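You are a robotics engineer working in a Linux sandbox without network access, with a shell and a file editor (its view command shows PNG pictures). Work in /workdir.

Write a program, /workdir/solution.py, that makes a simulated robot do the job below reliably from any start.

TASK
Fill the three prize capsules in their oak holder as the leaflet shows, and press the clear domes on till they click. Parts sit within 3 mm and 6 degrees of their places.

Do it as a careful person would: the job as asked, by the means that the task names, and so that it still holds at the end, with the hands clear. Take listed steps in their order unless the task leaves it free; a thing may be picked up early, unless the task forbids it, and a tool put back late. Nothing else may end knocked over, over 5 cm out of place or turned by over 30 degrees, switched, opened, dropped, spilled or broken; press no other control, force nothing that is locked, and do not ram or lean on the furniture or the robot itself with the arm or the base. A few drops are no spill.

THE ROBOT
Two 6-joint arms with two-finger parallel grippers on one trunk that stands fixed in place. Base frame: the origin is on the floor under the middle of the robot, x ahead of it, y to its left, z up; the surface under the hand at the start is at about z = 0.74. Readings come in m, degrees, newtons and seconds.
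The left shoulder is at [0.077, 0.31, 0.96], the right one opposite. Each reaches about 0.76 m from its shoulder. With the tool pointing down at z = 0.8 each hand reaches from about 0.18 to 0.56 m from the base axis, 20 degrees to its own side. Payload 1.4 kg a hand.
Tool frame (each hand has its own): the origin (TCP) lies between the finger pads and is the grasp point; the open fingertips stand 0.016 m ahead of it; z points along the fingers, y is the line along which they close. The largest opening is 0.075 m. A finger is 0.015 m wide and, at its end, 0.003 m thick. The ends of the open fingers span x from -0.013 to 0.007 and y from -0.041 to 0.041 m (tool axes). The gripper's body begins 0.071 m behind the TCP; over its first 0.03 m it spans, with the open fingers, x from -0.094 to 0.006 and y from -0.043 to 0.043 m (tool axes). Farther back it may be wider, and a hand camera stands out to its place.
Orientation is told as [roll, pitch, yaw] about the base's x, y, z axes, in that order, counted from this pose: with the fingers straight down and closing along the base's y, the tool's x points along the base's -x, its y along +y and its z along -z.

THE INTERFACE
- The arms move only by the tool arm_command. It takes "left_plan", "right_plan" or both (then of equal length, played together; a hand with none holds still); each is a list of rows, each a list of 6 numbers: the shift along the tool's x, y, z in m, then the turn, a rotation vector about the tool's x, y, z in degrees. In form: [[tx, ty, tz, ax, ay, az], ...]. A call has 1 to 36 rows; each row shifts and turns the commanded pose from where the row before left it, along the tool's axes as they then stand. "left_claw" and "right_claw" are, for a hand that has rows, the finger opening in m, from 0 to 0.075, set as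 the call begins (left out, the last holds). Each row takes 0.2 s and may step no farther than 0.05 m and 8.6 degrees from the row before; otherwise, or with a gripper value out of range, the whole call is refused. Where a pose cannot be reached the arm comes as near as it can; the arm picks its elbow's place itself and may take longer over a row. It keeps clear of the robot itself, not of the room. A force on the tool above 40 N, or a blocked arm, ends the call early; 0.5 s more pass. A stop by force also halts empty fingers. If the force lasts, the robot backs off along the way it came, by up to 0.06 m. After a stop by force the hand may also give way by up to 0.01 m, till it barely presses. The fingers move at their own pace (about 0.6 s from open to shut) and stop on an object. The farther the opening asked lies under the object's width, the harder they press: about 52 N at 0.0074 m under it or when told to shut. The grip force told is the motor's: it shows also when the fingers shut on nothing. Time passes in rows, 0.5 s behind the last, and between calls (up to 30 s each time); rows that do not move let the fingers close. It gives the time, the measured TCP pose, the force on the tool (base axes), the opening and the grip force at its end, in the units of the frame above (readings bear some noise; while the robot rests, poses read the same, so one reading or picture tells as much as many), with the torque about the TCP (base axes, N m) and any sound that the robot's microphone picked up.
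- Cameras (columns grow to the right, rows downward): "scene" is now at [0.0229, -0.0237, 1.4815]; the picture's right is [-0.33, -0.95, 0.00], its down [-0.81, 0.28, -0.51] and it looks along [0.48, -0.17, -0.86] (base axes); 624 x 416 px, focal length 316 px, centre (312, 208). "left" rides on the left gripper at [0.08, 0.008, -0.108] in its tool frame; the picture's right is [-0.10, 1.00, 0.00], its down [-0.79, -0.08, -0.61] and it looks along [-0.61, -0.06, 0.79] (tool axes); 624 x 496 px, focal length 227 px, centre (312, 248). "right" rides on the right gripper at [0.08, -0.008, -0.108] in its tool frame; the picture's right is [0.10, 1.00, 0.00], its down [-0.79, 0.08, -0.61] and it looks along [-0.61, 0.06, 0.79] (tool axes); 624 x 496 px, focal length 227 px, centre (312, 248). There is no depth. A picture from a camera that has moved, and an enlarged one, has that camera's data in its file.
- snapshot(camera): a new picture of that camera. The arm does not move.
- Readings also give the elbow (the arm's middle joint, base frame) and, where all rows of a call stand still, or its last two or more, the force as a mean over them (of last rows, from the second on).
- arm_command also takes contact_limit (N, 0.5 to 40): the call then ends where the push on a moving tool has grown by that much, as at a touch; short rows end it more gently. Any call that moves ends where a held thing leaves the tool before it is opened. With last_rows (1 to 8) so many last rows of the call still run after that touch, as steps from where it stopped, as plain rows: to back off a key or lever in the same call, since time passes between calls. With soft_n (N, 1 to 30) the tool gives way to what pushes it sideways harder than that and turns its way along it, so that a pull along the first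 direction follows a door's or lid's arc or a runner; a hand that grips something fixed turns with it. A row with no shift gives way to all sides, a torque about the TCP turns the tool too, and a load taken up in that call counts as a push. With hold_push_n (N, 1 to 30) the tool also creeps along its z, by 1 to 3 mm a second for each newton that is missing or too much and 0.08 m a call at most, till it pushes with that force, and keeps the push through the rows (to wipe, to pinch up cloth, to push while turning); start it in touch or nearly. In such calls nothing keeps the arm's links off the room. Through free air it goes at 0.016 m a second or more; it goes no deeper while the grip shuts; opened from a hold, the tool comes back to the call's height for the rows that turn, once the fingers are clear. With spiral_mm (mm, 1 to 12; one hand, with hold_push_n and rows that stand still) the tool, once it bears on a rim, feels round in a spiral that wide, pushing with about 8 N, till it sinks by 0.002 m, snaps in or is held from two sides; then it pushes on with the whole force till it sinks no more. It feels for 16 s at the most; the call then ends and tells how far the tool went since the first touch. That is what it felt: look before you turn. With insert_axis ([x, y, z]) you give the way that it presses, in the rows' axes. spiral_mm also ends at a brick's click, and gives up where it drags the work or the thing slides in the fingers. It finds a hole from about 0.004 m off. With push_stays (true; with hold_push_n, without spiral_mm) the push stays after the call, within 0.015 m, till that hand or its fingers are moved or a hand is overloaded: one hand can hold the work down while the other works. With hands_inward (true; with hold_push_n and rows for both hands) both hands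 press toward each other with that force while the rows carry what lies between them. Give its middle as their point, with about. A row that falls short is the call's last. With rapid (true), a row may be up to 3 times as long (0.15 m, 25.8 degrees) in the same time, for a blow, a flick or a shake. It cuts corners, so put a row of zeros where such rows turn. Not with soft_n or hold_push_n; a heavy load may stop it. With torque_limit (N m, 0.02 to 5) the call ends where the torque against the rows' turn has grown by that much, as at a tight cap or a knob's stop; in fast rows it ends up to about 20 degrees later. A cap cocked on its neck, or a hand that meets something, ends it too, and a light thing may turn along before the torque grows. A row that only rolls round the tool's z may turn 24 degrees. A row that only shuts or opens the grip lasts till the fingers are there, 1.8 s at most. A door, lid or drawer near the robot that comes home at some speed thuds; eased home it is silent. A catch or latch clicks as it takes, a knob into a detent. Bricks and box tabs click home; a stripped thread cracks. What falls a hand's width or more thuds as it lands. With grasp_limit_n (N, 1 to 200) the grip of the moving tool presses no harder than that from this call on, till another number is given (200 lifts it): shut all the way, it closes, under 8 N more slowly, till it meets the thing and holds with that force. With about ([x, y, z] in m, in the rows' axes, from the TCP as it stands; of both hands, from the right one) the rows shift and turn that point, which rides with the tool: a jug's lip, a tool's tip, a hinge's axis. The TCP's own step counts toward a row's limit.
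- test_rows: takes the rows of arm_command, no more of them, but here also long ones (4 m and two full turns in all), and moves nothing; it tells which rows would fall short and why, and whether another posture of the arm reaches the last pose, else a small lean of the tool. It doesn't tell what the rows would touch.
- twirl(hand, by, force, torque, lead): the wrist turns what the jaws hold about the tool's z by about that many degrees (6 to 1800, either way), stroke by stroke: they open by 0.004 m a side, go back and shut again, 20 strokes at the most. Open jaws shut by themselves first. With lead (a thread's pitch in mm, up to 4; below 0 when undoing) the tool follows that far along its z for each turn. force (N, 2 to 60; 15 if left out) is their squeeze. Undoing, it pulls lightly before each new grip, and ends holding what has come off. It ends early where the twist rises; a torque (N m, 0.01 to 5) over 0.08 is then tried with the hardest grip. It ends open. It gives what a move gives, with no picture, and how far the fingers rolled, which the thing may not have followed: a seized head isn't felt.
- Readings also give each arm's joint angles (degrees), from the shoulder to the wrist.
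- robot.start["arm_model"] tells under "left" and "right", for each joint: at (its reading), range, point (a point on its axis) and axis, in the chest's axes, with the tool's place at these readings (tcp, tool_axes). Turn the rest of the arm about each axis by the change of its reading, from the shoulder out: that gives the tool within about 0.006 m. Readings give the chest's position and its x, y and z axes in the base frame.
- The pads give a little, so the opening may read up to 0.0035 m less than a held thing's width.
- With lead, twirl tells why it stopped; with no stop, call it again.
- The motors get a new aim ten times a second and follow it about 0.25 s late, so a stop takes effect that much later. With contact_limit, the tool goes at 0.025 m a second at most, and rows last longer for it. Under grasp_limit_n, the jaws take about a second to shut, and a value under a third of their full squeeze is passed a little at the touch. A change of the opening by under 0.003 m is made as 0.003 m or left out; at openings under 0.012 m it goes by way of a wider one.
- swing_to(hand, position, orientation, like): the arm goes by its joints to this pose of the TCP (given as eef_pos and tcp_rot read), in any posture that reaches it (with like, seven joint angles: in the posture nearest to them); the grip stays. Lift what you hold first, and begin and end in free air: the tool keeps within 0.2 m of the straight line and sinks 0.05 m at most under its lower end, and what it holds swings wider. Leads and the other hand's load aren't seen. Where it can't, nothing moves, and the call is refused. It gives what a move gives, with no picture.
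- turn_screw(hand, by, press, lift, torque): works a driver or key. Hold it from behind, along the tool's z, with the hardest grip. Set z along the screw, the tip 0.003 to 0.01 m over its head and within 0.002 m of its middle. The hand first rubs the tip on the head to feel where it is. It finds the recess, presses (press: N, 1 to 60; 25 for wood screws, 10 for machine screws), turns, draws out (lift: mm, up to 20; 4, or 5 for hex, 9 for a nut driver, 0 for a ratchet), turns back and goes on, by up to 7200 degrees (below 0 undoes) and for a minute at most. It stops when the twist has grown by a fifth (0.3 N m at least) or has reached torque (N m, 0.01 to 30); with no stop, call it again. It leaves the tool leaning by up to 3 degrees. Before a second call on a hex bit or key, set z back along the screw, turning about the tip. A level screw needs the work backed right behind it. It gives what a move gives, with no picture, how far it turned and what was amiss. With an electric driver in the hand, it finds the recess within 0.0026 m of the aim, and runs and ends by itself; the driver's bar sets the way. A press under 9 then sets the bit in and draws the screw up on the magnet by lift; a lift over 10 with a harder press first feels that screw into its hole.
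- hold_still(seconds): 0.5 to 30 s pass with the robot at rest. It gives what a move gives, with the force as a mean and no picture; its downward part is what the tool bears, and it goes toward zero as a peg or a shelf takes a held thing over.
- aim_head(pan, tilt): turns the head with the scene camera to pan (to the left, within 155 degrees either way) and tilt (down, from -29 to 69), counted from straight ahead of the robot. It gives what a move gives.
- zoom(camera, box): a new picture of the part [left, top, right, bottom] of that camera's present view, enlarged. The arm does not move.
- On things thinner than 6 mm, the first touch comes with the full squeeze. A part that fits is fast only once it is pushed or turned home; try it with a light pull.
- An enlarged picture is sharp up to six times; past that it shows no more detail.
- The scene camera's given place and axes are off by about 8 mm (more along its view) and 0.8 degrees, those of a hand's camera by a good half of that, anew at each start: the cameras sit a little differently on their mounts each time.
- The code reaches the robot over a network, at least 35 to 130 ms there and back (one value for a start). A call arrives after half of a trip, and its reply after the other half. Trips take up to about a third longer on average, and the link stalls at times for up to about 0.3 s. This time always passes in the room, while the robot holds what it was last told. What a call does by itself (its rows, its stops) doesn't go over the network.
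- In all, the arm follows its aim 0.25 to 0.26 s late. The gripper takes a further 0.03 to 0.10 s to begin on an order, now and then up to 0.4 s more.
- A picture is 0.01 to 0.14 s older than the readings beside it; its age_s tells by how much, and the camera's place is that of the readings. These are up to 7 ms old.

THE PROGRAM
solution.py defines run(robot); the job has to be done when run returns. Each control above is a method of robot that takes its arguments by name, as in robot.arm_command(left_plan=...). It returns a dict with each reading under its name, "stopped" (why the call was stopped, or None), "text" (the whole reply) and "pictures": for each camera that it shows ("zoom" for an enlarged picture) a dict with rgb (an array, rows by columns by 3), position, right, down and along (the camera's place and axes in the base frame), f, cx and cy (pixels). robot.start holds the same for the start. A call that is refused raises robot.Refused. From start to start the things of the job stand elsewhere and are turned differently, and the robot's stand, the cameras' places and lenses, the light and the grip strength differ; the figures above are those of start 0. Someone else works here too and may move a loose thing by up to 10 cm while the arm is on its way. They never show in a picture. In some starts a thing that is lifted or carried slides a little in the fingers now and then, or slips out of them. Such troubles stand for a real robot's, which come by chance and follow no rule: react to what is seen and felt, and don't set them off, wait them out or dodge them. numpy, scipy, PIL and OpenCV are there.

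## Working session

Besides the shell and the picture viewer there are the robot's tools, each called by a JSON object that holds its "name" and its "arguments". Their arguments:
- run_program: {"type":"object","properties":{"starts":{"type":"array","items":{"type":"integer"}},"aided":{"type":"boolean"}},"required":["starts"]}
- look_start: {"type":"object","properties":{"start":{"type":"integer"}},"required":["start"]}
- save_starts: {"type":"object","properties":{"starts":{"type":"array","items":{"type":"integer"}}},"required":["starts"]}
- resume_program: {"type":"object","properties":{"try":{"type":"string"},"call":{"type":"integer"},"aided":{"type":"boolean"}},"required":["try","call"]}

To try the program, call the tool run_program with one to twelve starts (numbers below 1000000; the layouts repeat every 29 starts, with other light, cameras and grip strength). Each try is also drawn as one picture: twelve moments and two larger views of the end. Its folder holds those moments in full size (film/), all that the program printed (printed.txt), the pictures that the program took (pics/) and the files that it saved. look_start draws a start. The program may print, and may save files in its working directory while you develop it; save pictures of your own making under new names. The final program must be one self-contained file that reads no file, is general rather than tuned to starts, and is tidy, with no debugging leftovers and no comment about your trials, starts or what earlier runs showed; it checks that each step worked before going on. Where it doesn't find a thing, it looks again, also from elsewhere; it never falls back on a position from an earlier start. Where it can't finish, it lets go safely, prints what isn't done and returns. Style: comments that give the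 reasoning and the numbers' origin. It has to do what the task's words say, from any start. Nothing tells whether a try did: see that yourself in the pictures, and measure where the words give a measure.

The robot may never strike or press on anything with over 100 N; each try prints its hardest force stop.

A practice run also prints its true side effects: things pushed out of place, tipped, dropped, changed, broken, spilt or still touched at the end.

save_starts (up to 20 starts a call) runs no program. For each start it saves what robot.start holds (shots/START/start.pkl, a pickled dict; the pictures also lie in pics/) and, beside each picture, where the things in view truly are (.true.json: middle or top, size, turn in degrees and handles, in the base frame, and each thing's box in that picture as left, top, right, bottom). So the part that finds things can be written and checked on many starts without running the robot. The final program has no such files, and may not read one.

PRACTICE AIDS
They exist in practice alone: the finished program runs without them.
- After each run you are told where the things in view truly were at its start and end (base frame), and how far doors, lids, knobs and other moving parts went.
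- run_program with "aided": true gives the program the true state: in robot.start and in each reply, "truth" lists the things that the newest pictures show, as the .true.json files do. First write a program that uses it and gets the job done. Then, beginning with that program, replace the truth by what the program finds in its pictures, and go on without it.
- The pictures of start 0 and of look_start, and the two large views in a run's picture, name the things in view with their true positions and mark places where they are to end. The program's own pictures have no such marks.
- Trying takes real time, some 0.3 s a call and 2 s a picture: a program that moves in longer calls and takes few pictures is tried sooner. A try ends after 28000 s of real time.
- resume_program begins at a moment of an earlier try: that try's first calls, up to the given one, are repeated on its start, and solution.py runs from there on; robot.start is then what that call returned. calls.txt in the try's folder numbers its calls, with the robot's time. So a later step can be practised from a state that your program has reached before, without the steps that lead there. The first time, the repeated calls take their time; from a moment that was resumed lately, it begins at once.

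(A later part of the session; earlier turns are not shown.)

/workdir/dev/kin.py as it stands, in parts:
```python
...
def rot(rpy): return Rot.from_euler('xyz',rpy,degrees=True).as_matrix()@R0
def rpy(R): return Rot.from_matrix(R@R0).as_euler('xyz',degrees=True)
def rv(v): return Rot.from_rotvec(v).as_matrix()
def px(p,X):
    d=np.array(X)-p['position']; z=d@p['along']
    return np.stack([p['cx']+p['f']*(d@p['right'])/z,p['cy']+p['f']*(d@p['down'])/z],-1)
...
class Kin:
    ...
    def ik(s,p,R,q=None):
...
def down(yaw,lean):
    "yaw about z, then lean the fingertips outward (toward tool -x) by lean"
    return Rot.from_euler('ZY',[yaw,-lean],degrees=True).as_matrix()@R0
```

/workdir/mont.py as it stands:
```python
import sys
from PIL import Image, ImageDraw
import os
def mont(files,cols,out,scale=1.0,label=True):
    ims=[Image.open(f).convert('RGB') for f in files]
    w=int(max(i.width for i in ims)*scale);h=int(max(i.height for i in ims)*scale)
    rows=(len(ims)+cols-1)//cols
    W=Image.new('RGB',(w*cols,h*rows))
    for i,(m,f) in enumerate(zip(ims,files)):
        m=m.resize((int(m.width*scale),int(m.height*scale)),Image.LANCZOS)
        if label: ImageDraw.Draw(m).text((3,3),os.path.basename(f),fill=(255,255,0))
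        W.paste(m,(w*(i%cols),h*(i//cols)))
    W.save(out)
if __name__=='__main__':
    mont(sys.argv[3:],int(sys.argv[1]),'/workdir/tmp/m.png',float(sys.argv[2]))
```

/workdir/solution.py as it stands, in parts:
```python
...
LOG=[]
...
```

{"name": "run_program", "arguments": {"starts": [0]}}

```text
start 0: the program ran to its end; ended at 58 s after 73 calls; force stops 0; side effects: none; picture: runs/005_start0/film.png
truly, at the start (base frame, m): capsule cup middle [0.637, 0.135, 0.754], turned -1.0 degrees; puffy star charm middle [0.46, -0.048, 0.746], turned -119.0 degrees; capsule cup middle [0.448, 0.219, 0.754], turned 127.0 degrees; puffy heart charm middle [0.39, 0.09, 0.746], turned 45.0 degrees; capsule cup middle [0.554, 0.163, 0.754], turned -105.0 degrees; puffy flower charm middle [0.524, 0.231, 0.746], turned -58.0 degrees; capsule dome middle [0.516, -0.4, 0.754], turned -139.0 degrees; capsule dome middle [0.659, -0.34, 0.754], turned -102.0 degrees; capsule dome middle [0.326, -0.2, 0.754], turned -52.0 degrees; gumball bead middle [0.475, 0.445, 0.764], turned -90.0 degrees; gumball bead middle [0.475, 0.495, 0.764], turned -90.0 degrees; gumball bead middle [0.475, 0.395, 0.764], turned -90.0 degrees; bead rest middle [0.475, 0.445, 0.747], turned -90.0 degrees; dispenser tube middle [0.555, 0.345, 0.781], turned -90.0 degrees; dispenser lid middle [0.555, 0.42, 0.746], turned -90.0 degrees; catch cup middle [0.555, 0.495, 0.749], turned -90.0 degrees
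truly, at the end (base frame, m): capsule cup middle [0.637, 0.135, 0.754], turned -1.0 degrees; puffy star charm middle [0.46, -0.048, 0.746], turned -119.0 degrees; capsule cup middle [0.448, 0.219, 0.754], turned 127.0 degrees; puffy heart charm middle [0.39, 0.09, 0.746], turned 45.0 degrees; capsule cup middle [0.554, 0.163, 0.754], turned -105.0 degrees; puffy flower charm middle [0.524, 0.231, 0.746], turned -58.0 degrees; capsule dome middle [0.516, -0.4, 0.754], turned -139.0 degrees; capsule dome middle [0.659, -0.34, 0.754], turned -102.0 degrees; capsule dome middle [0.326, -0.2, 0.754], turned -52.0 degrees; gumball bead middle [0.475, 0.395, 0.764], turned -90.0 degrees; dispenser tube middle [0.555, 0.345, 0.781], turned -90.0 degrees; gumball bead middle [0.475, 0.445, 0.764], turned -90.0 degrees; bead rest middle [0.475, 0.445, 0.747], turned -90.0 degrees; dispenser lid middle [0.555, 0.42, 0.746], turned -90.0 degrees; puffy butterfly charm middle [0.601, -0.06, 0.746], turned -78.0 degrees; gumball bead middle [0.475, 0.495, 0.764], turned -90.0 degrees
.2] [0.0, 0.3, -0.3] 20.8
y1 [0.3494, 0.1543, 0.9007] [-0.2, -0.2, 0.2] [0.3, 0.3, -0.3] 21.6
z1 [0.35, 0.1542, 0.9003] [-0.2, -0.3, 0.2] [0.1, 0.3, 0.2] 22.3
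z1 [0.3499, 0.1539, 0.8993] [-0.2, -0.4, 0.1] [0.0, -0.1, -0.5] 23.1
z1 [0.3493, 0.1542, 0.8981] [-0.2, -0.2, 0.0] [-0.7, 0.4, -0.4] 23.8
z1 [0.3497, 0.1547, 0.8977] [-0.2, -0.3, 0.1] [0.4, 1.5, 0.3] 24.6
z1 [0.3498, 0.1551, 0.8971] [-0.3, -0.4, 0.2] [0.1, -0.8, -0.5] 25.3
z1 [0.3497, 0.1547, 0.8963] [-0.3, -0.4, 0.1] [0.3, 0.8, 1.4] 26.1
z-1 [0.3494, 0.1548, 0.8965] [-0.2, -0.4, 0.1] [0.1, 0.7, 0.9] 26.8
z-1 [0.3492, 0.1549, 0.8966] [-0.2, -0.3, 0.1] [-0.1, 0.2, 0.2] 27.6
z-1 [0.3494, 0.1548, 0.8965] [-0.2, -0.3, 0.1] [0.3, 0.7, 0.8] 28.3
z-1 [0.3491, 0.1555, 0.8971] [-0.2, -0.2, 0.2] [-0.2, -0.6, 0.4] 29.1
z-1 [0.349, 0.1553, 0.8976] [-0.2, -0.2, 0.2] [-0.4, 0.2, 0.2] 29.8
z-1 [0.3493, 0.1553, 0.8986] [-0.2, -0.2, 0.2] [-0.9, 1.3, 0.1] 30.6
x1 [0.3485, 0.1552, 0.8983] [-0.2, 0.0, 0.1] [-1.6, 0.8, 0.0] 31.3
x1 [0.3484, 0.1546, 0.8987] [-0.1, 0.0, 0.0] [-1.0, 0.7, -0.2] 32.1
x1 [0.3477, 0.1555, 0.8986] [-0.1, 0.0, 0.1] [0.4, 0.2, 0.3] 32.8
x1 [0.3459, 0.1552, 0.8983] [-0.1, 0.2, 0.0] [-1.4, 0.8, 0.3] 33.6
x1 [0.3457, 0.1559, 0.8986] [-0.1, 0.1, 0.0] [1.3, 0.3, 1.5] 34.3
x1 [0.3449, 0.1564, 0.8987] [-0.1, 0.1, 0.1] [1.3, -0.6, -0.1] 35.1
big [0.3436, 0.2351, 0.8985] [0.1, 0.2, 0.1] [1.4, -1.2, 0.7] 36.0
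  hold [0.3435, 0.2356, 0.8984] [0.2, 0.3, 0.2] [0.4, -0.5, 0.0] 37.1
  hold [0.3435, 0.2356, 0.8984] [0.2, 0.3, 0.2] [0.9, -0.7, 0.4] 38.1
  hold [0.3434, 0.2356, 0.8984] [0.2, 0.3, 0.2] [1.0, -0.2, 0.6] 39.2
big [0.3426, 0.1569, 0.9002] [-0.2, -0.3, 0.0] [-0.7, -0.1, -0.3] 40.1
  hold [0.3428, 0.1563, 0.9002] [-0.3, -0.4, -0.1] [-0.6, -0.3, -0.4] 41.1
  hold [0.3428, 0.1563, 0.9003] [-0.3, -0.4, -0.1] [-0.4, 0.4, 0.3] 42.2
  hold [0.3428, 0.1563, 0.9003] [-0.3, -0.4, -0.1] [-1.4, 0.2, 0.3] 43.3
big [0.3434, 0.2357, 0.8995] [0.1, 0.1, 0.1] [1.4, -1.2, 0.3] 44.3
  hold [0.3433, 0.2365, 0.8995] [0.2, 0.2, 0.2] [1.0, 0.0, -0.1] 45.3
  hold [0.3433, 0.2365, 0.8995] [0.2, 0.2, 0.2] [1.2, -1.0, 0.1] 46.4
  hold [0.3433, 0.2365, 0.8994] [0.2, 0.2, 0.2] [0.2, -0.1, 0.1] 47.4
big [0.3428, 0.1574, 0.8999] [-0.2, -0.3, 0.0] [-1.6, 0.3, -0.7] 48.3
  hold [0.3428, 0.1566, 0.9] [-0.3, -0.4, -0.1] [-1.2, -0.1, -0.3] 49.4
  hold [0.3429, 0.1566, 0.9] [-0.3, -0.4, -0.1] [-0.6, 0.7, -0.2] 50.4
  hold [0.3429, 0.1566, 0.9] [-0.3, -0.4, -0.1] [-0.3, 0.4, 0.7] 51.5
0.075 0.1 52.8
0.05 0.0 54.5
0.03 0.0 56.1
0.0 40.0 57.8
```

```bash
cd /workdir; grep -v '^left_\|^right_\|^chest\|^head' runs/005_start0/printed.txt | head -28 | cut -c1-200; ls runs/005_start0/pics/*.png | tr '\n' ' '; python3 mont.py 3 1 $(ls runs/005_start0/pics/*zoom.png | head -9)
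```

```text
side [ 21.   9. 111. -30.  21.  49.] 3.932886360521768e-07
[0.3806, -0.0, 1.1214] [-90.0, -41.7, 0.1] [20.8, 9.0, 0.0, 110.9, -30.0, 20.9, 48.3]
side2 [ 23.  18. 133. -60.  22. 118.] 0.39216961573386017
it found no way there; nothing moved
front [ 25.  -4. 124. -30.  25. -41.] 3.447100892914811e-07
[0.3813, 0.0003, 1.1191] [89.8, -48.8, -179.8] [24.6, -3.2, 0.0, 123.2, -29.6, 24.6, -41.5]
dict_keys([]) t: 10.7
left joints allow a turn about the tool's z of: [70.0, -160.0]
back [ 21.  14. 120. -44.  21. 118.] 0.07212546393475536
it found no way there; nothing moved
[0.3478, 0.1494, 0.9008] [-0.2, -0.3, -0.2] 14.0
zero [0.3481, 0.1499, 0.9012] [-0.2, -0.3, -0.1] [0.0, 0.2, 0.5] 14.8
zero [0.3481, 0.1499, 0.9012] [-0.2, -0.3, -0.1] [-1.4, -0.2, -0.5] 15.6
zero [0.3481, 0.1499, 0.9012] [-0.2, -0.3, -0.1] [-0.9, 0.1, -0.5] 16.3
zero [0.3482, 0.1499, 0.9012] [-0.2, -0.3, -0.1] [0.0, -0.4, 0.0] 17.1
y1 [0.3482, 0.1499, 0.9012] [-0.2, -0.3, -0.1] [-0.3, 0.6, -1.1] 17.8
y1 [0.3487, 0.1508, 0.9009] [-0.2, -0.3, 0.0] [-1.6, 0.2, -0.7] 18.6
y1 [0.349, 0.1514, 0.9012] [-0.2, -0.3, 0.1] [-0.2, 0.1, 0.1] 19.3
y1 [0.3495, 0.1524, 0.9012] [-0.2, -0.3, 0.1] [0.6, 0.2, -0.2] 20.1
y1 [0.3495, 0.1528, 0.9011] [-0.2, -0.3, 0.2] [0.0, 0.3, -0.3] 20.8
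y1 [0.3494, 0.1543, 0.9007] [-0.2, -0.2, 0.2] [0.3, 0.3, -0.3] 21.6
z1 [0.35, 0.1542, 0.9003] [-0.2, -0.3, 0.2] [0.1, 0.3, 0.2] 22.3
z1 [0.3499, 0.1539, 0.8993] [-0.2, -0.4, 0.1] [0.0, -0.1, -0.5] 23.1
z1 [0.3493, 0.1542, 0.8981] [-0.2, -0.2, 0.0] [-0.7, 0.4, -0.4] 23.8
z1 [0.3497, 0.1547, 0.8977] [-0.2, -0.3, 0.1] [0.4, 1.5, 0.3] 24.6
z1 [0.3498, 0.1551, 0.8971] [-0.3, -0.4, 0.2] [0.1, -0.8, -0.5] 25.3
z1 [0.3497, 0.1547, 0.8963] [-0.3, -0.4, 0.1] [0.3, 0.8, 1.4] 26.1
z-1 [0.3494, 0.1548, 0.8965] [-0.2, -0.4, 0.1] [0.1, 0.7, 0.9] 26.8
runs/005_start0/pics/000_left.png runs/005_start0/pics/000_right.png runs/005_start0/pics/000_scene.png runs/005_start0/pics/003_scene.png runs/005_start0/pics/006_zoom.png runs/005_start0/pics/007_zoom.png runs/005_start0/pics/012_zoom.png runs/005_start0/pics/013_zoom.png runs/005_start0/pics/015_zoom.png runs/005_start0/pics/072_left.png runs/005_start0/pics/073_zoom.png runs/005_start0/pics/075_left.png runs/005_start0/pics/076_zoom.png runs/005_start0/pics/079_left.png runs/005_start0/pics/080_zoom.png runs/005_start0/pics/082_left.png runs/005_start0/pics/083_zoom.png 
```

View /workdir/tmp/m.png

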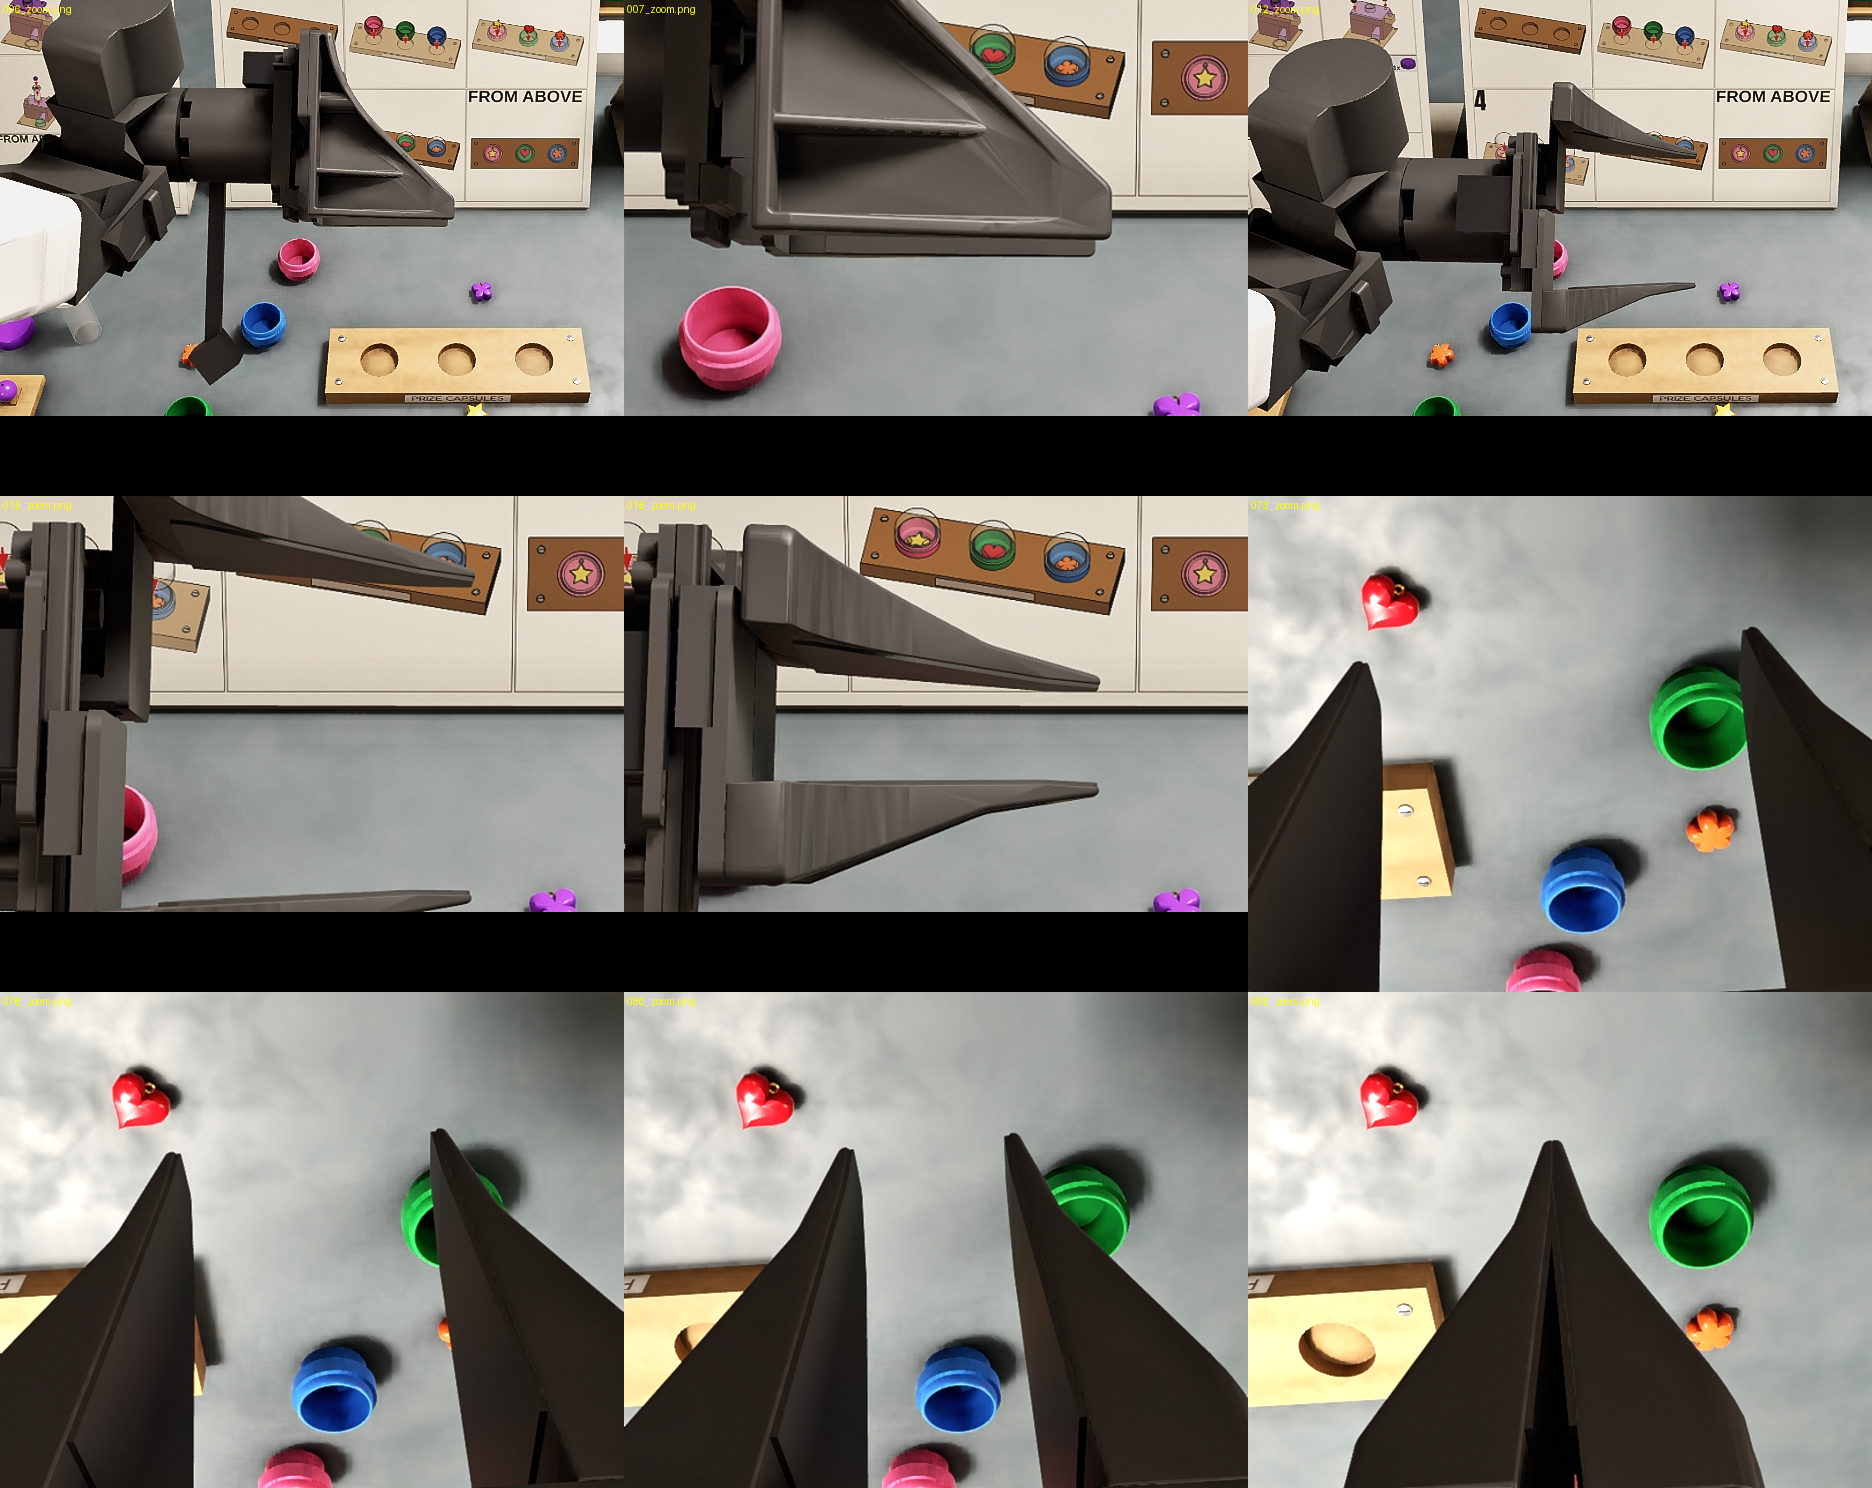

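```bash
cd /workdir; cat > dev/mv.py <<'E'
class Arm:
    def __init__(s,robot,h):
        s.robot=robot;s.h=h;s.k=Kin(robot.start,h);s.r=robot.start
    def pose(s): return np.array(s.r[s.h+'_eef_pos']),rot(s.r[s.h+'_tcp_rot'])
    def go(s,p,R,step=.03,**kw):
        a,A=s.pose(); w=Rot.from_matrix(A.T@R).as_rotvec()
        n=int(max(1,np.ceil(np.linalg.norm(p-a)/step),np.ceil(np.degrees(np.linalg.norm(w))/8)))
        rows=[list((A@rv(w*i/n)).T@(p-a)/n)+list(np.degrees(w)/n) for i in range(n)]
        s.r=s.robot.arm_command(**{s.h+'_plan':rows+[[0]*6]},**kw); return s.r
    def azim(s,p): return np.degrees(np.arctan2(p[1]-s.k.pt[0][1],p[0]-s.k.pt[0][0]))
E
cat > dev/ex2.py <<'E'
def run(robot):
    s=robot.start; A={h:Arm(robot,h) for h in('left','right')}; LOG=[]
    def park(h): A[h].r=robot.swing_to(hand=h,position=[.25,.5 if h=='left' else -.5,1.0],orientation=[0,0,0])
    park('left');park('right')
    robot.aim_head(pan=0,tilt=55)
    p=robot.snapshot(camera='scene')['pictures']['scene']
    def z(cam,p,X,w):
        c=px(p,X); a=p['rgb'].shape[0]/p['rgb'].shape[1]; b=[int(c[0]-w),int(c[1]-w*a),int(c[0]+w),int(c[1]+w*a)]
        try: return robot.zoom(camera=cam,box=b)['pictures']['zoom']
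        except robot.Refused as e: print(e)
    LOG.append(('scene',p,z('scene',p,[.51,-.03,.755],56),z('scene',p,[.5,0,.75],180)))
    rng=np.random.default_rng(0)
    for h in A:
        a=A[h]; n=0
        while n<22:
            X=np.array([rng.uniform(.44,.56),rng.uniform(-.12,.08),rng.uniform(.82,.9)])
            R=down(a.azim(X)*rng.uniform(0,1.3)+rng.uniform(-25,25),rng.uniform(5,35))
            q,e=a.k.ik(X,R)
            if e>1e-3 or q[2]<.35: continue
            n+=1
            if n==1: a.r=robot.swing_to(hand=h,position=list(X),orientation=list(rpy(R)))
            else: a.go(X,R)
            r=robot.snapshot(camera=h); 
            LOG.append((h,{k:v for k,v in r.items() if k!='pictures'},r['pictures'][h]))
        park(h)
    a=A['left']
    for X in ([.448,.219,.754],[.39,.09,.746],[.524,.231,.746],[.554,.163,.754]):
        for lean,dz in ((0,.06),(30,.035)):
            X=np.array(X); R=down(a.azim(X),lean); P=X+[0,0,dz]
            if a.k.ik(P,R)[1]>1e-3: continue
            a.go(P+[0,0,.06],R); a.go(P,R)
            r=robot.snapshot(camera='left'); p=r['pictures']['left']
            LOG.append(('obj',{k:v for k,v in r.items() if k!='pictures'},p,z('left',p,X,70),X))
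            a.go(P+[0,0,.06],R)
    park('left')
    a=A['right']
    for X in ([.326,-.2,.754],[.516,-.4,.754]):
        for lean,dz in ((0,.06),(30,.035)):
            X=np.array(X); R=down(a.azim(X),lean); P=X+[0,0,dz]
            if a.k.ik(P,R)[1]>1e-3: continue
            a.go(P+[0,0,.06],R); a.go(P,R)
            r=robot.snapshot(camera='right'); p=r['pictures']['right']
            LOG.append(('obj',{k:v for k,v in r.items() if k!='pictures'},p,z('right',p,X,70),X))
            a.go(P+[0,0,.06],R)
    pickle.dump(LOG,open('log.pkl','wb'))
E
cat dev/kin.py dev/mv.py dev/ex2.py > solution.py
```

```text
(no output)
```

{"name": "run_program", "arguments": {"starts": [0]}}

```text
start 0: the program ran to its end; ended at 135 s after 152 calls; force stops 0; side effects: none; picture: runs/006_start0/film.png
truly, at the start (base frame, m): capsule cup middle [0.637, 0.135, 0.754], turned -1.0 degrees; puffy star charm middle [0.46, -0.048, 0.746], turned -119.0 degrees; capsule cup middle [0.448, 0.219, 0.754], turned 127.0 degrees; puffy heart charm middle [0.39, 0.09, 0.746], turned 45.0 degrees; capsule cup middle [0.554, 0.163, 0.754], turned -105.0 degrees; puffy flower charm middle [0.524, 0.231, 0.746], turned -58.0 degrees; capsule dome middle [0.516, -0.4, 0.754], turned -139.0 degrees; capsule dome middle [0.659, -0.34, 0.754], turned -102.0 degrees; capsule dome middle [0.326, -0.2, 0.754], turned -52.0 degrees; gumball bead middle [0.475, 0.445, 0.764], turned -90.0 degrees; gumball bead middle [0.475, 0.495, 0.764], turned -90.0 degrees; gumball bead middle [0.475, 0.395, 0.764], turned -90.0 degrees; bead rest middle [0.475, 0.445, 0.747], turned -90.0 degrees; dispenser tube middle [0.555, 0.345, 0.781], turned -90.0 degrees; dispenser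 lid middle [0.555, 0.42, 0.746], turned -90.0 degrees; catch cup middle [0.555, 0.495, 0.749], turned -90.0 degrees
truly, at the end (base frame, m): capsule cup middle [0.637, 0.135, 0.754], turned -1.0 degrees; puffy star charm middle [0.46, -0.048, 0.746], turned -119.0 degrees; capsule cup middle [0.448, 0.219, 0.754], turned 127.0 degrees; puffy heart charm middle [0.39, 0.09, 0.746], turned 45.0 degrees; capsule cup middle [0.554, 0.163, 0.754], turned -105.0 degrees; puffy flower charm middle [0.524, 0.231, 0.746], turned -58.0 degrees; capsule dome middle [0.516, -0.4, 0.754], turned -139.0 degrees; capsule dome middle [0.659, -0.34, 0.754], turned -102.0 degrees; capsule dome middle [0.326, -0.2, 0.754], turned -52.0 degrees; pen leaflet middle [0.806, -0.45, 0.873], turned 90.0 degrees; gumball bead middle [0.475, 0.495, 0.764], turned -90.0 degrees; gumball bead middle [0.475, 0.445, 0.764], turned -90.0 degrees; gumball bead middle [0.475, 0.395, 0.764], turned -90.0 degrees; bead rest middle [0.475, 0.445, 0.747], turned -90.0 degrees; puffy butterfly charm middle [0.601, -0.06, 0.746], turned -78.0 degrees; catch cup middle [0.555, 0.495, 0.749], turned -90.0 degrees
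```

```bash
cd /workdir; ls runs/006_start0; python3 mont.py 4 0.75 $(ls runs/006_start0/pics/*zoom.png | tail -n +3) $(ls runs/006_start0/pics/*left.png | sed -n '2,7p')
```

```text
calls.txt
film
film.png
log.pkl
pics
printed.txt
solution.py
```

View /workdir/tmp/m.png

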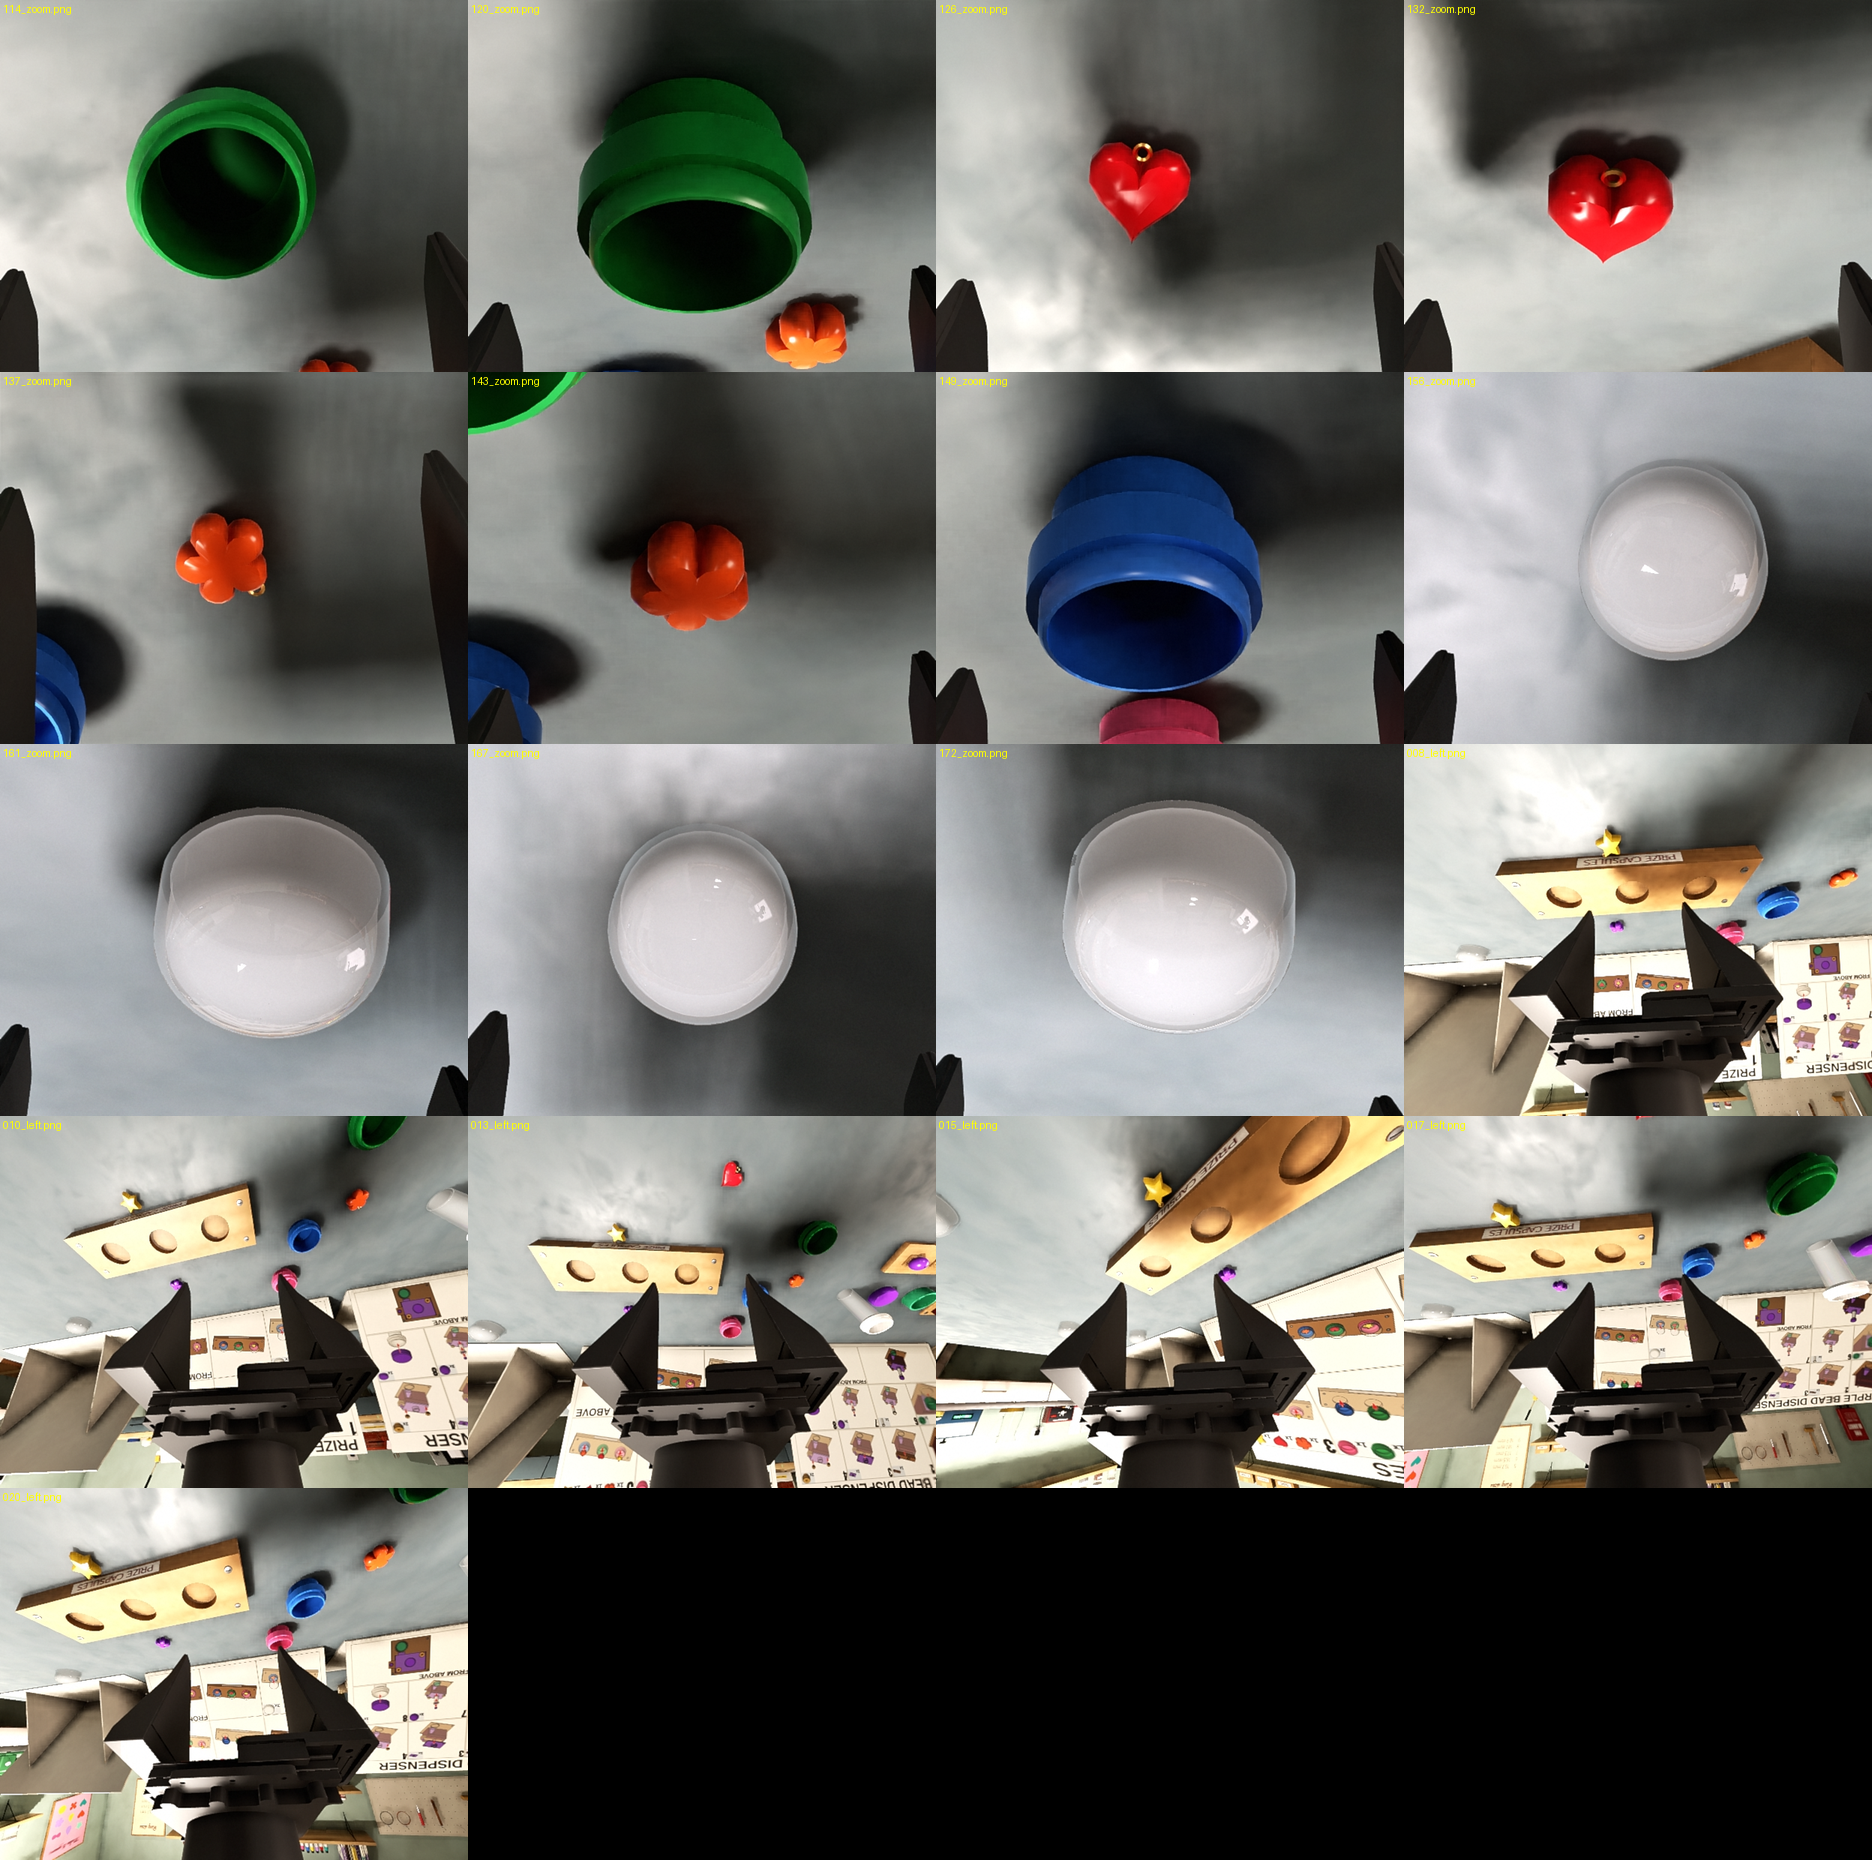

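```bash
cd /workdir; cat > dev/vis0.py <<'E'
import sys; sys.path.insert(0,'/workdir/dev')
from kin import *
import cv2
from PIL import Image
from scipy.optimize import least_squares
from scipy import ndimage as ndi
def camR(p): return Rot.from_matrix(np.c_[p['right'],p['down'],p['along']]).as_matrix()
def proj(p,C,R,X):
    d=(X-C)@R
    return np.stack([p['cx']+p['f']*d[...,0]/d[...,2],p['cy']+p['f']*d[...,1]/d[...,2]],-1)
def back(p,C,R,uv,z):
    uv=np.asarray(uv,float); d=np.stack([(uv[...,0]-p['cx'])/p['f'],(uv[...,1]-p['cy'])/p['f'],np.ones(uv.shape[:-1])],-1)@R.T
    return C+d*((z-C[2])/d[...,2])[...,None]
def sample(im,uv):
    return cv2.remap(im,(uv[...,0]-.5).astype(np.float32),(uv[...,1]-.5).astype(np.float32),cv2.INTER_LINEAR,borderMode=cv2.BORDER_REPLICATE)
def edges(im,uv,n,L):
    s=np.arange(-L-1,L+1.01,.5); P=sample(im,uv[:,None]+n[:,None]*s[None,:,None])
    g=np.linalg.norm(P[:,2:]-P[:,:-2],axis=2); s=s[1:-1]
    gw=g*np.exp(-.5*(s/(L*.8))**2)
    i=np.clip(gw.argmax(1),1,len(s)-2); k=np.arange(len(i))
    a,b,c=g[k,i-1],g[k,i],g[k,i+1]; ok=(b>=a)&(b>=c)
    d=s[i]+.25*np.clip((a-c)/np.minimum(a-2*b+c,-1e-6),-2,2)
    H,W=im.shape[:2]; ok&=(uv[:,0]>2)&(uv[:,0]<W-2)&(uv[:,1]>2)&(uv[:,1]<H-2)
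    return d,b*ok
def feat(p): return cv2.GaussianBlur(np.sqrt(p['rgb'].astype(np.float32)+4),(0,0),.7)
def draw(p,pts,name,k=2,col=(0,255,255)):
    im=cv2.resize(p['rgb'],None,fx=k,fy=k,interpolation=cv2.INTER_CUBIC)
    for u in pts:
        if np.all(np.abs(u)<1e4): cv2.circle(im,(int((u[0]*k-.5)*16),int((u[1]*k-.5)*16)),12,col,-1,cv2.LINE_AA,4)
    if name: Image.fromarray(im).save(name)
    return im
E
cat > t2.py <<'E'
from dev.vis0 import *
L=pickle.load(open('runs/006_start0/log.pkl','rb'))
_,p,z,w=L[0]
print({k:v for k,v in z.items() if k!='rgb'})
a=cv2.resize(z['rgb'],None,fx=2,fy=2,interpolation=cv2.INTER_CUBIC)
objs=[l for l in L if l[0]=='obj']
b=np.hstack([objs[1][3]['rgb'],objs[8][3]['rgb']])
Image.fromarray(np.vstack([a[150:650],b])).save('tmp/m.png')
print([ (i,o[4]) for i,o in enumerate(objs)])
E
python3 t2.py
```

```text
{'position': array([3.2000e-02, 1.0000e-04, 1.4869e+00]), 'right': array([ 4.e-04, -1.e+00,  0.e+00]), 'down': array([-8.198e-01, -4.000e-04, -5.727e-01]), 'along': array([ 5.727e-01,  3.000e-04, -8.198e-01]), 'f': 1753.4, 'cx': 256.5, 'cy': 155.3, 'age_s': 0.041}
[(0, array([0.448, 0.219, 0.754])), (1, array([0.448, 0.219, 0.754])), (2, array([0.39 , 0.09 , 0.746])), (3, array([0.39 , 0.09 , 0.746])), (4, array([0.524, 0.231, 0.746])), (5, array([0.524, 0.231, 0.746])), (6, array([0.554, 0.163, 0.754])), (7, array([ 0.326, -0.2  ,  0.754])), (8, array([ 0.326, -0.2  ,  0.754])), (9, array([ 0.516, -0.4  ,  0.754])), (10, array([ 0.516, -0.4  ,  0.754]))]
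```

View /workdir/tmp/m.png

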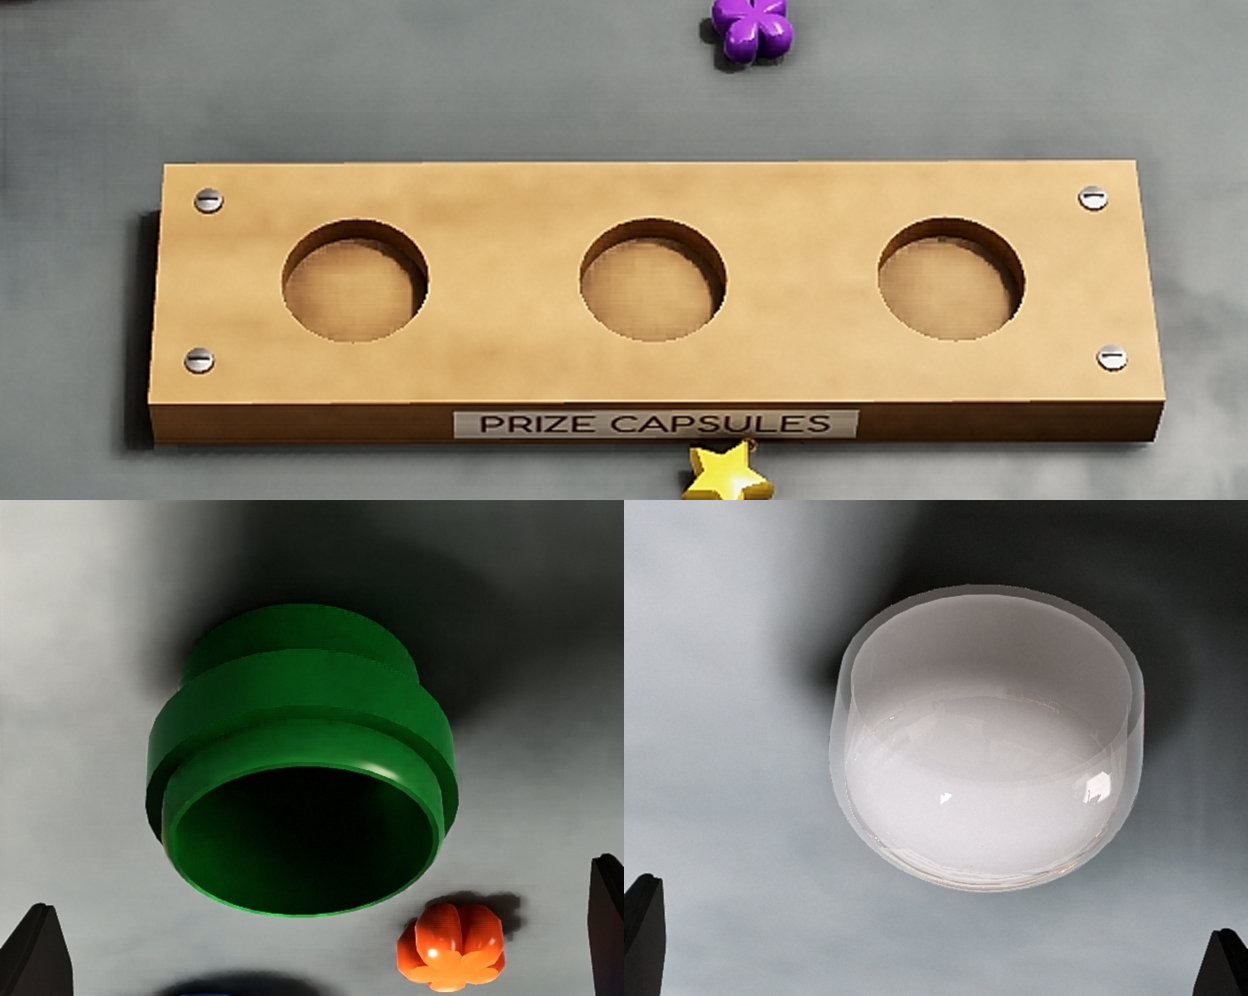

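```bash
cd /workdir; cat > t3.py <<'E'
from dev.vis0 import *
L=pickle.load(open('runs/006_start0/log.pkl','rb'))
_,p,z,w=L[0]
C,R=z['position'],camR(z)
P=np.array([[164,162],[1135,159],[1166,399],[148,403],[282,283],[430,283],[580,282],[728,282],[878,281],[1026,281],[208,200],[1093,198],[199,360],[1112,357]])
P=(P+[0,150]+.5)/2
print(back(z,C,R,P,.76).round(4))
print(back(z,C,R,(np.array([[156,443],[1154,441]])+[0,150])/2,.74).round(4))
for zz in (.752,.75,.748): print(zz,back(z,C,R,(np.array([[654,239]])+[0,150])/2,zz).round(4))
print(back(z,C,R,(np.array([[654,218],[654,342]])+[0,150])/2,.76).round(4))
print(back(z,C,R,(np.array([[752,18],[727,472]])+[0,150])/2,.75).round(4))
E
python3 t3.py
```

```text
[[ 0.5392  0.0884  0.76  ]
 [ 0.5402 -0.1571  0.76  ]
 [ 0.4695 -0.1574  0.76  ]
 [ 0.4683  0.0882  0.76  ]
 [ 0.5028  0.0572  0.76  ]
 [ 0.5028  0.0207  0.76  ]
 [ 0.5031 -0.0163  0.76  ]
 [ 0.5031 -0.0529  0.76  ]
 [ 0.5034 -0.0899  0.76  ]
 [ 0.5034 -0.1265  0.76  ]
 [ 0.5276  0.0767  0.76  ]
 [ 0.5283 -0.1454  0.76  ]
 [ 0.4805  0.0765  0.76  ]
 [ 0.4814 -0.1456  0.76  ]]
[[ 0.469   0.0881  0.74  ]
 [ 0.4697 -0.1574  0.74  ]]
0.752 [[ 0.5213 -0.0352  0.752 ]]
0.75 [[ 0.5227 -0.0353  0.75  ]]
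0.748 [[ 0.524  -0.0354  0.748 ]]
[[ 0.5223 -0.0349  0.76  ]
 [ 0.4858 -0.0341  0.76  ]]
[[ 0.5927 -0.0627  0.75  ]
 [ 0.4551 -0.0514  0.75  ]]
```

```bash
cd /workdir; cat > t4.py <<'E'
from dev.vis0 import *
L=pickle.load(open('runs/006_start0/log.pkl','rb'))
objs=[l for l in L if l[0]=='obj']
z=objs[1][3]; X0=np.array([.448,.219,.74])
C,R=z['position'],camR(z)
# hand-marked points on the cup's circles
cur={'foot':[(300,103),(250,112),(210,135),(350,110),(395,138)],
'bb':[(300,148),(240,157),(190,180),(365,157),(420,185)],
'bt':[(300,205),(230,218),(175,250),(380,218),(440,262),(147,305),(458,305)],
'ss':[(300,219),(240,229),(190,255),(370,230),(420,262)],
'ri':[(303,267),(230,282),(178,340),(380,282),(428,330),(303,413)],
}
names=list(cur)
def unpack(x):
    return C+x[:3],R@rv(x[3:6]),{'foot':(x[6],0),'bb':(.022,x[7]),'bt':(.022,x[8]),'ss':(x[9],x[8]),'ri':(x[10],.028)}
def res(x):
    c,r,g=unpack(x); out=[]
    for n in names:
        P=back(z,c,r,np.array(cur[n])+.5,.74+g[n][1]); out+=list((np.linalg.norm(P[:,:2]-X0[:2],axis=1)-g[n][0])*1e4)
    return np.r_[out,x[3:6]*20]
s=least_squares(res,np.r_[np.zeros(6),.0175,.012,.021,.0195,.0175],x_scale=.01)
print(s.x.round(4),s.fun.round(1))
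c,r,g=unpack(s.x); t=np.linspace(0,2*np.pi,60)
pts=np.vstack([proj(z,c,r,X0+np.c_[a*np.cos(t),a*np.sin(t),b+0*t]) for a,b in g.values()])
zz=dict(z); zz['rgb']=(255*(z['rgb']/255)**.55).astype(np.uint8)
a=draw(zz,pts,None)[150:900,200:1000]
z2=objs[0][3]; b=cv2.resize((255*(z2['rgb']/255)**.45).astype(np.uint8),None,fx=2,fy=2,interpolation=cv2.INTER_CUBIC)[100:850,200:1000]
Image.fromarray(np.hstack([a,b])).save('tmp/m.png')
E
python3 t4.py
```

```text
[ 0.0052  0.0031  0.0046  0.0557 -0.0141 -0.027   0.0177  0.0125  0.0222
  0.0196  0.0175] [ 0.2 -0.7 -0.5  1.5 -0.5 -0.5 -0.7  1.1 -0.2  0.9  2.1 -0.8 -2.3  1.2
 -4.   1.   1.5  1.   0.   1.   0.3 -2.4 -0.  -1.3  0.3  0.2  1.4 -0.5
  1.1 -0.3 -0.5]
```

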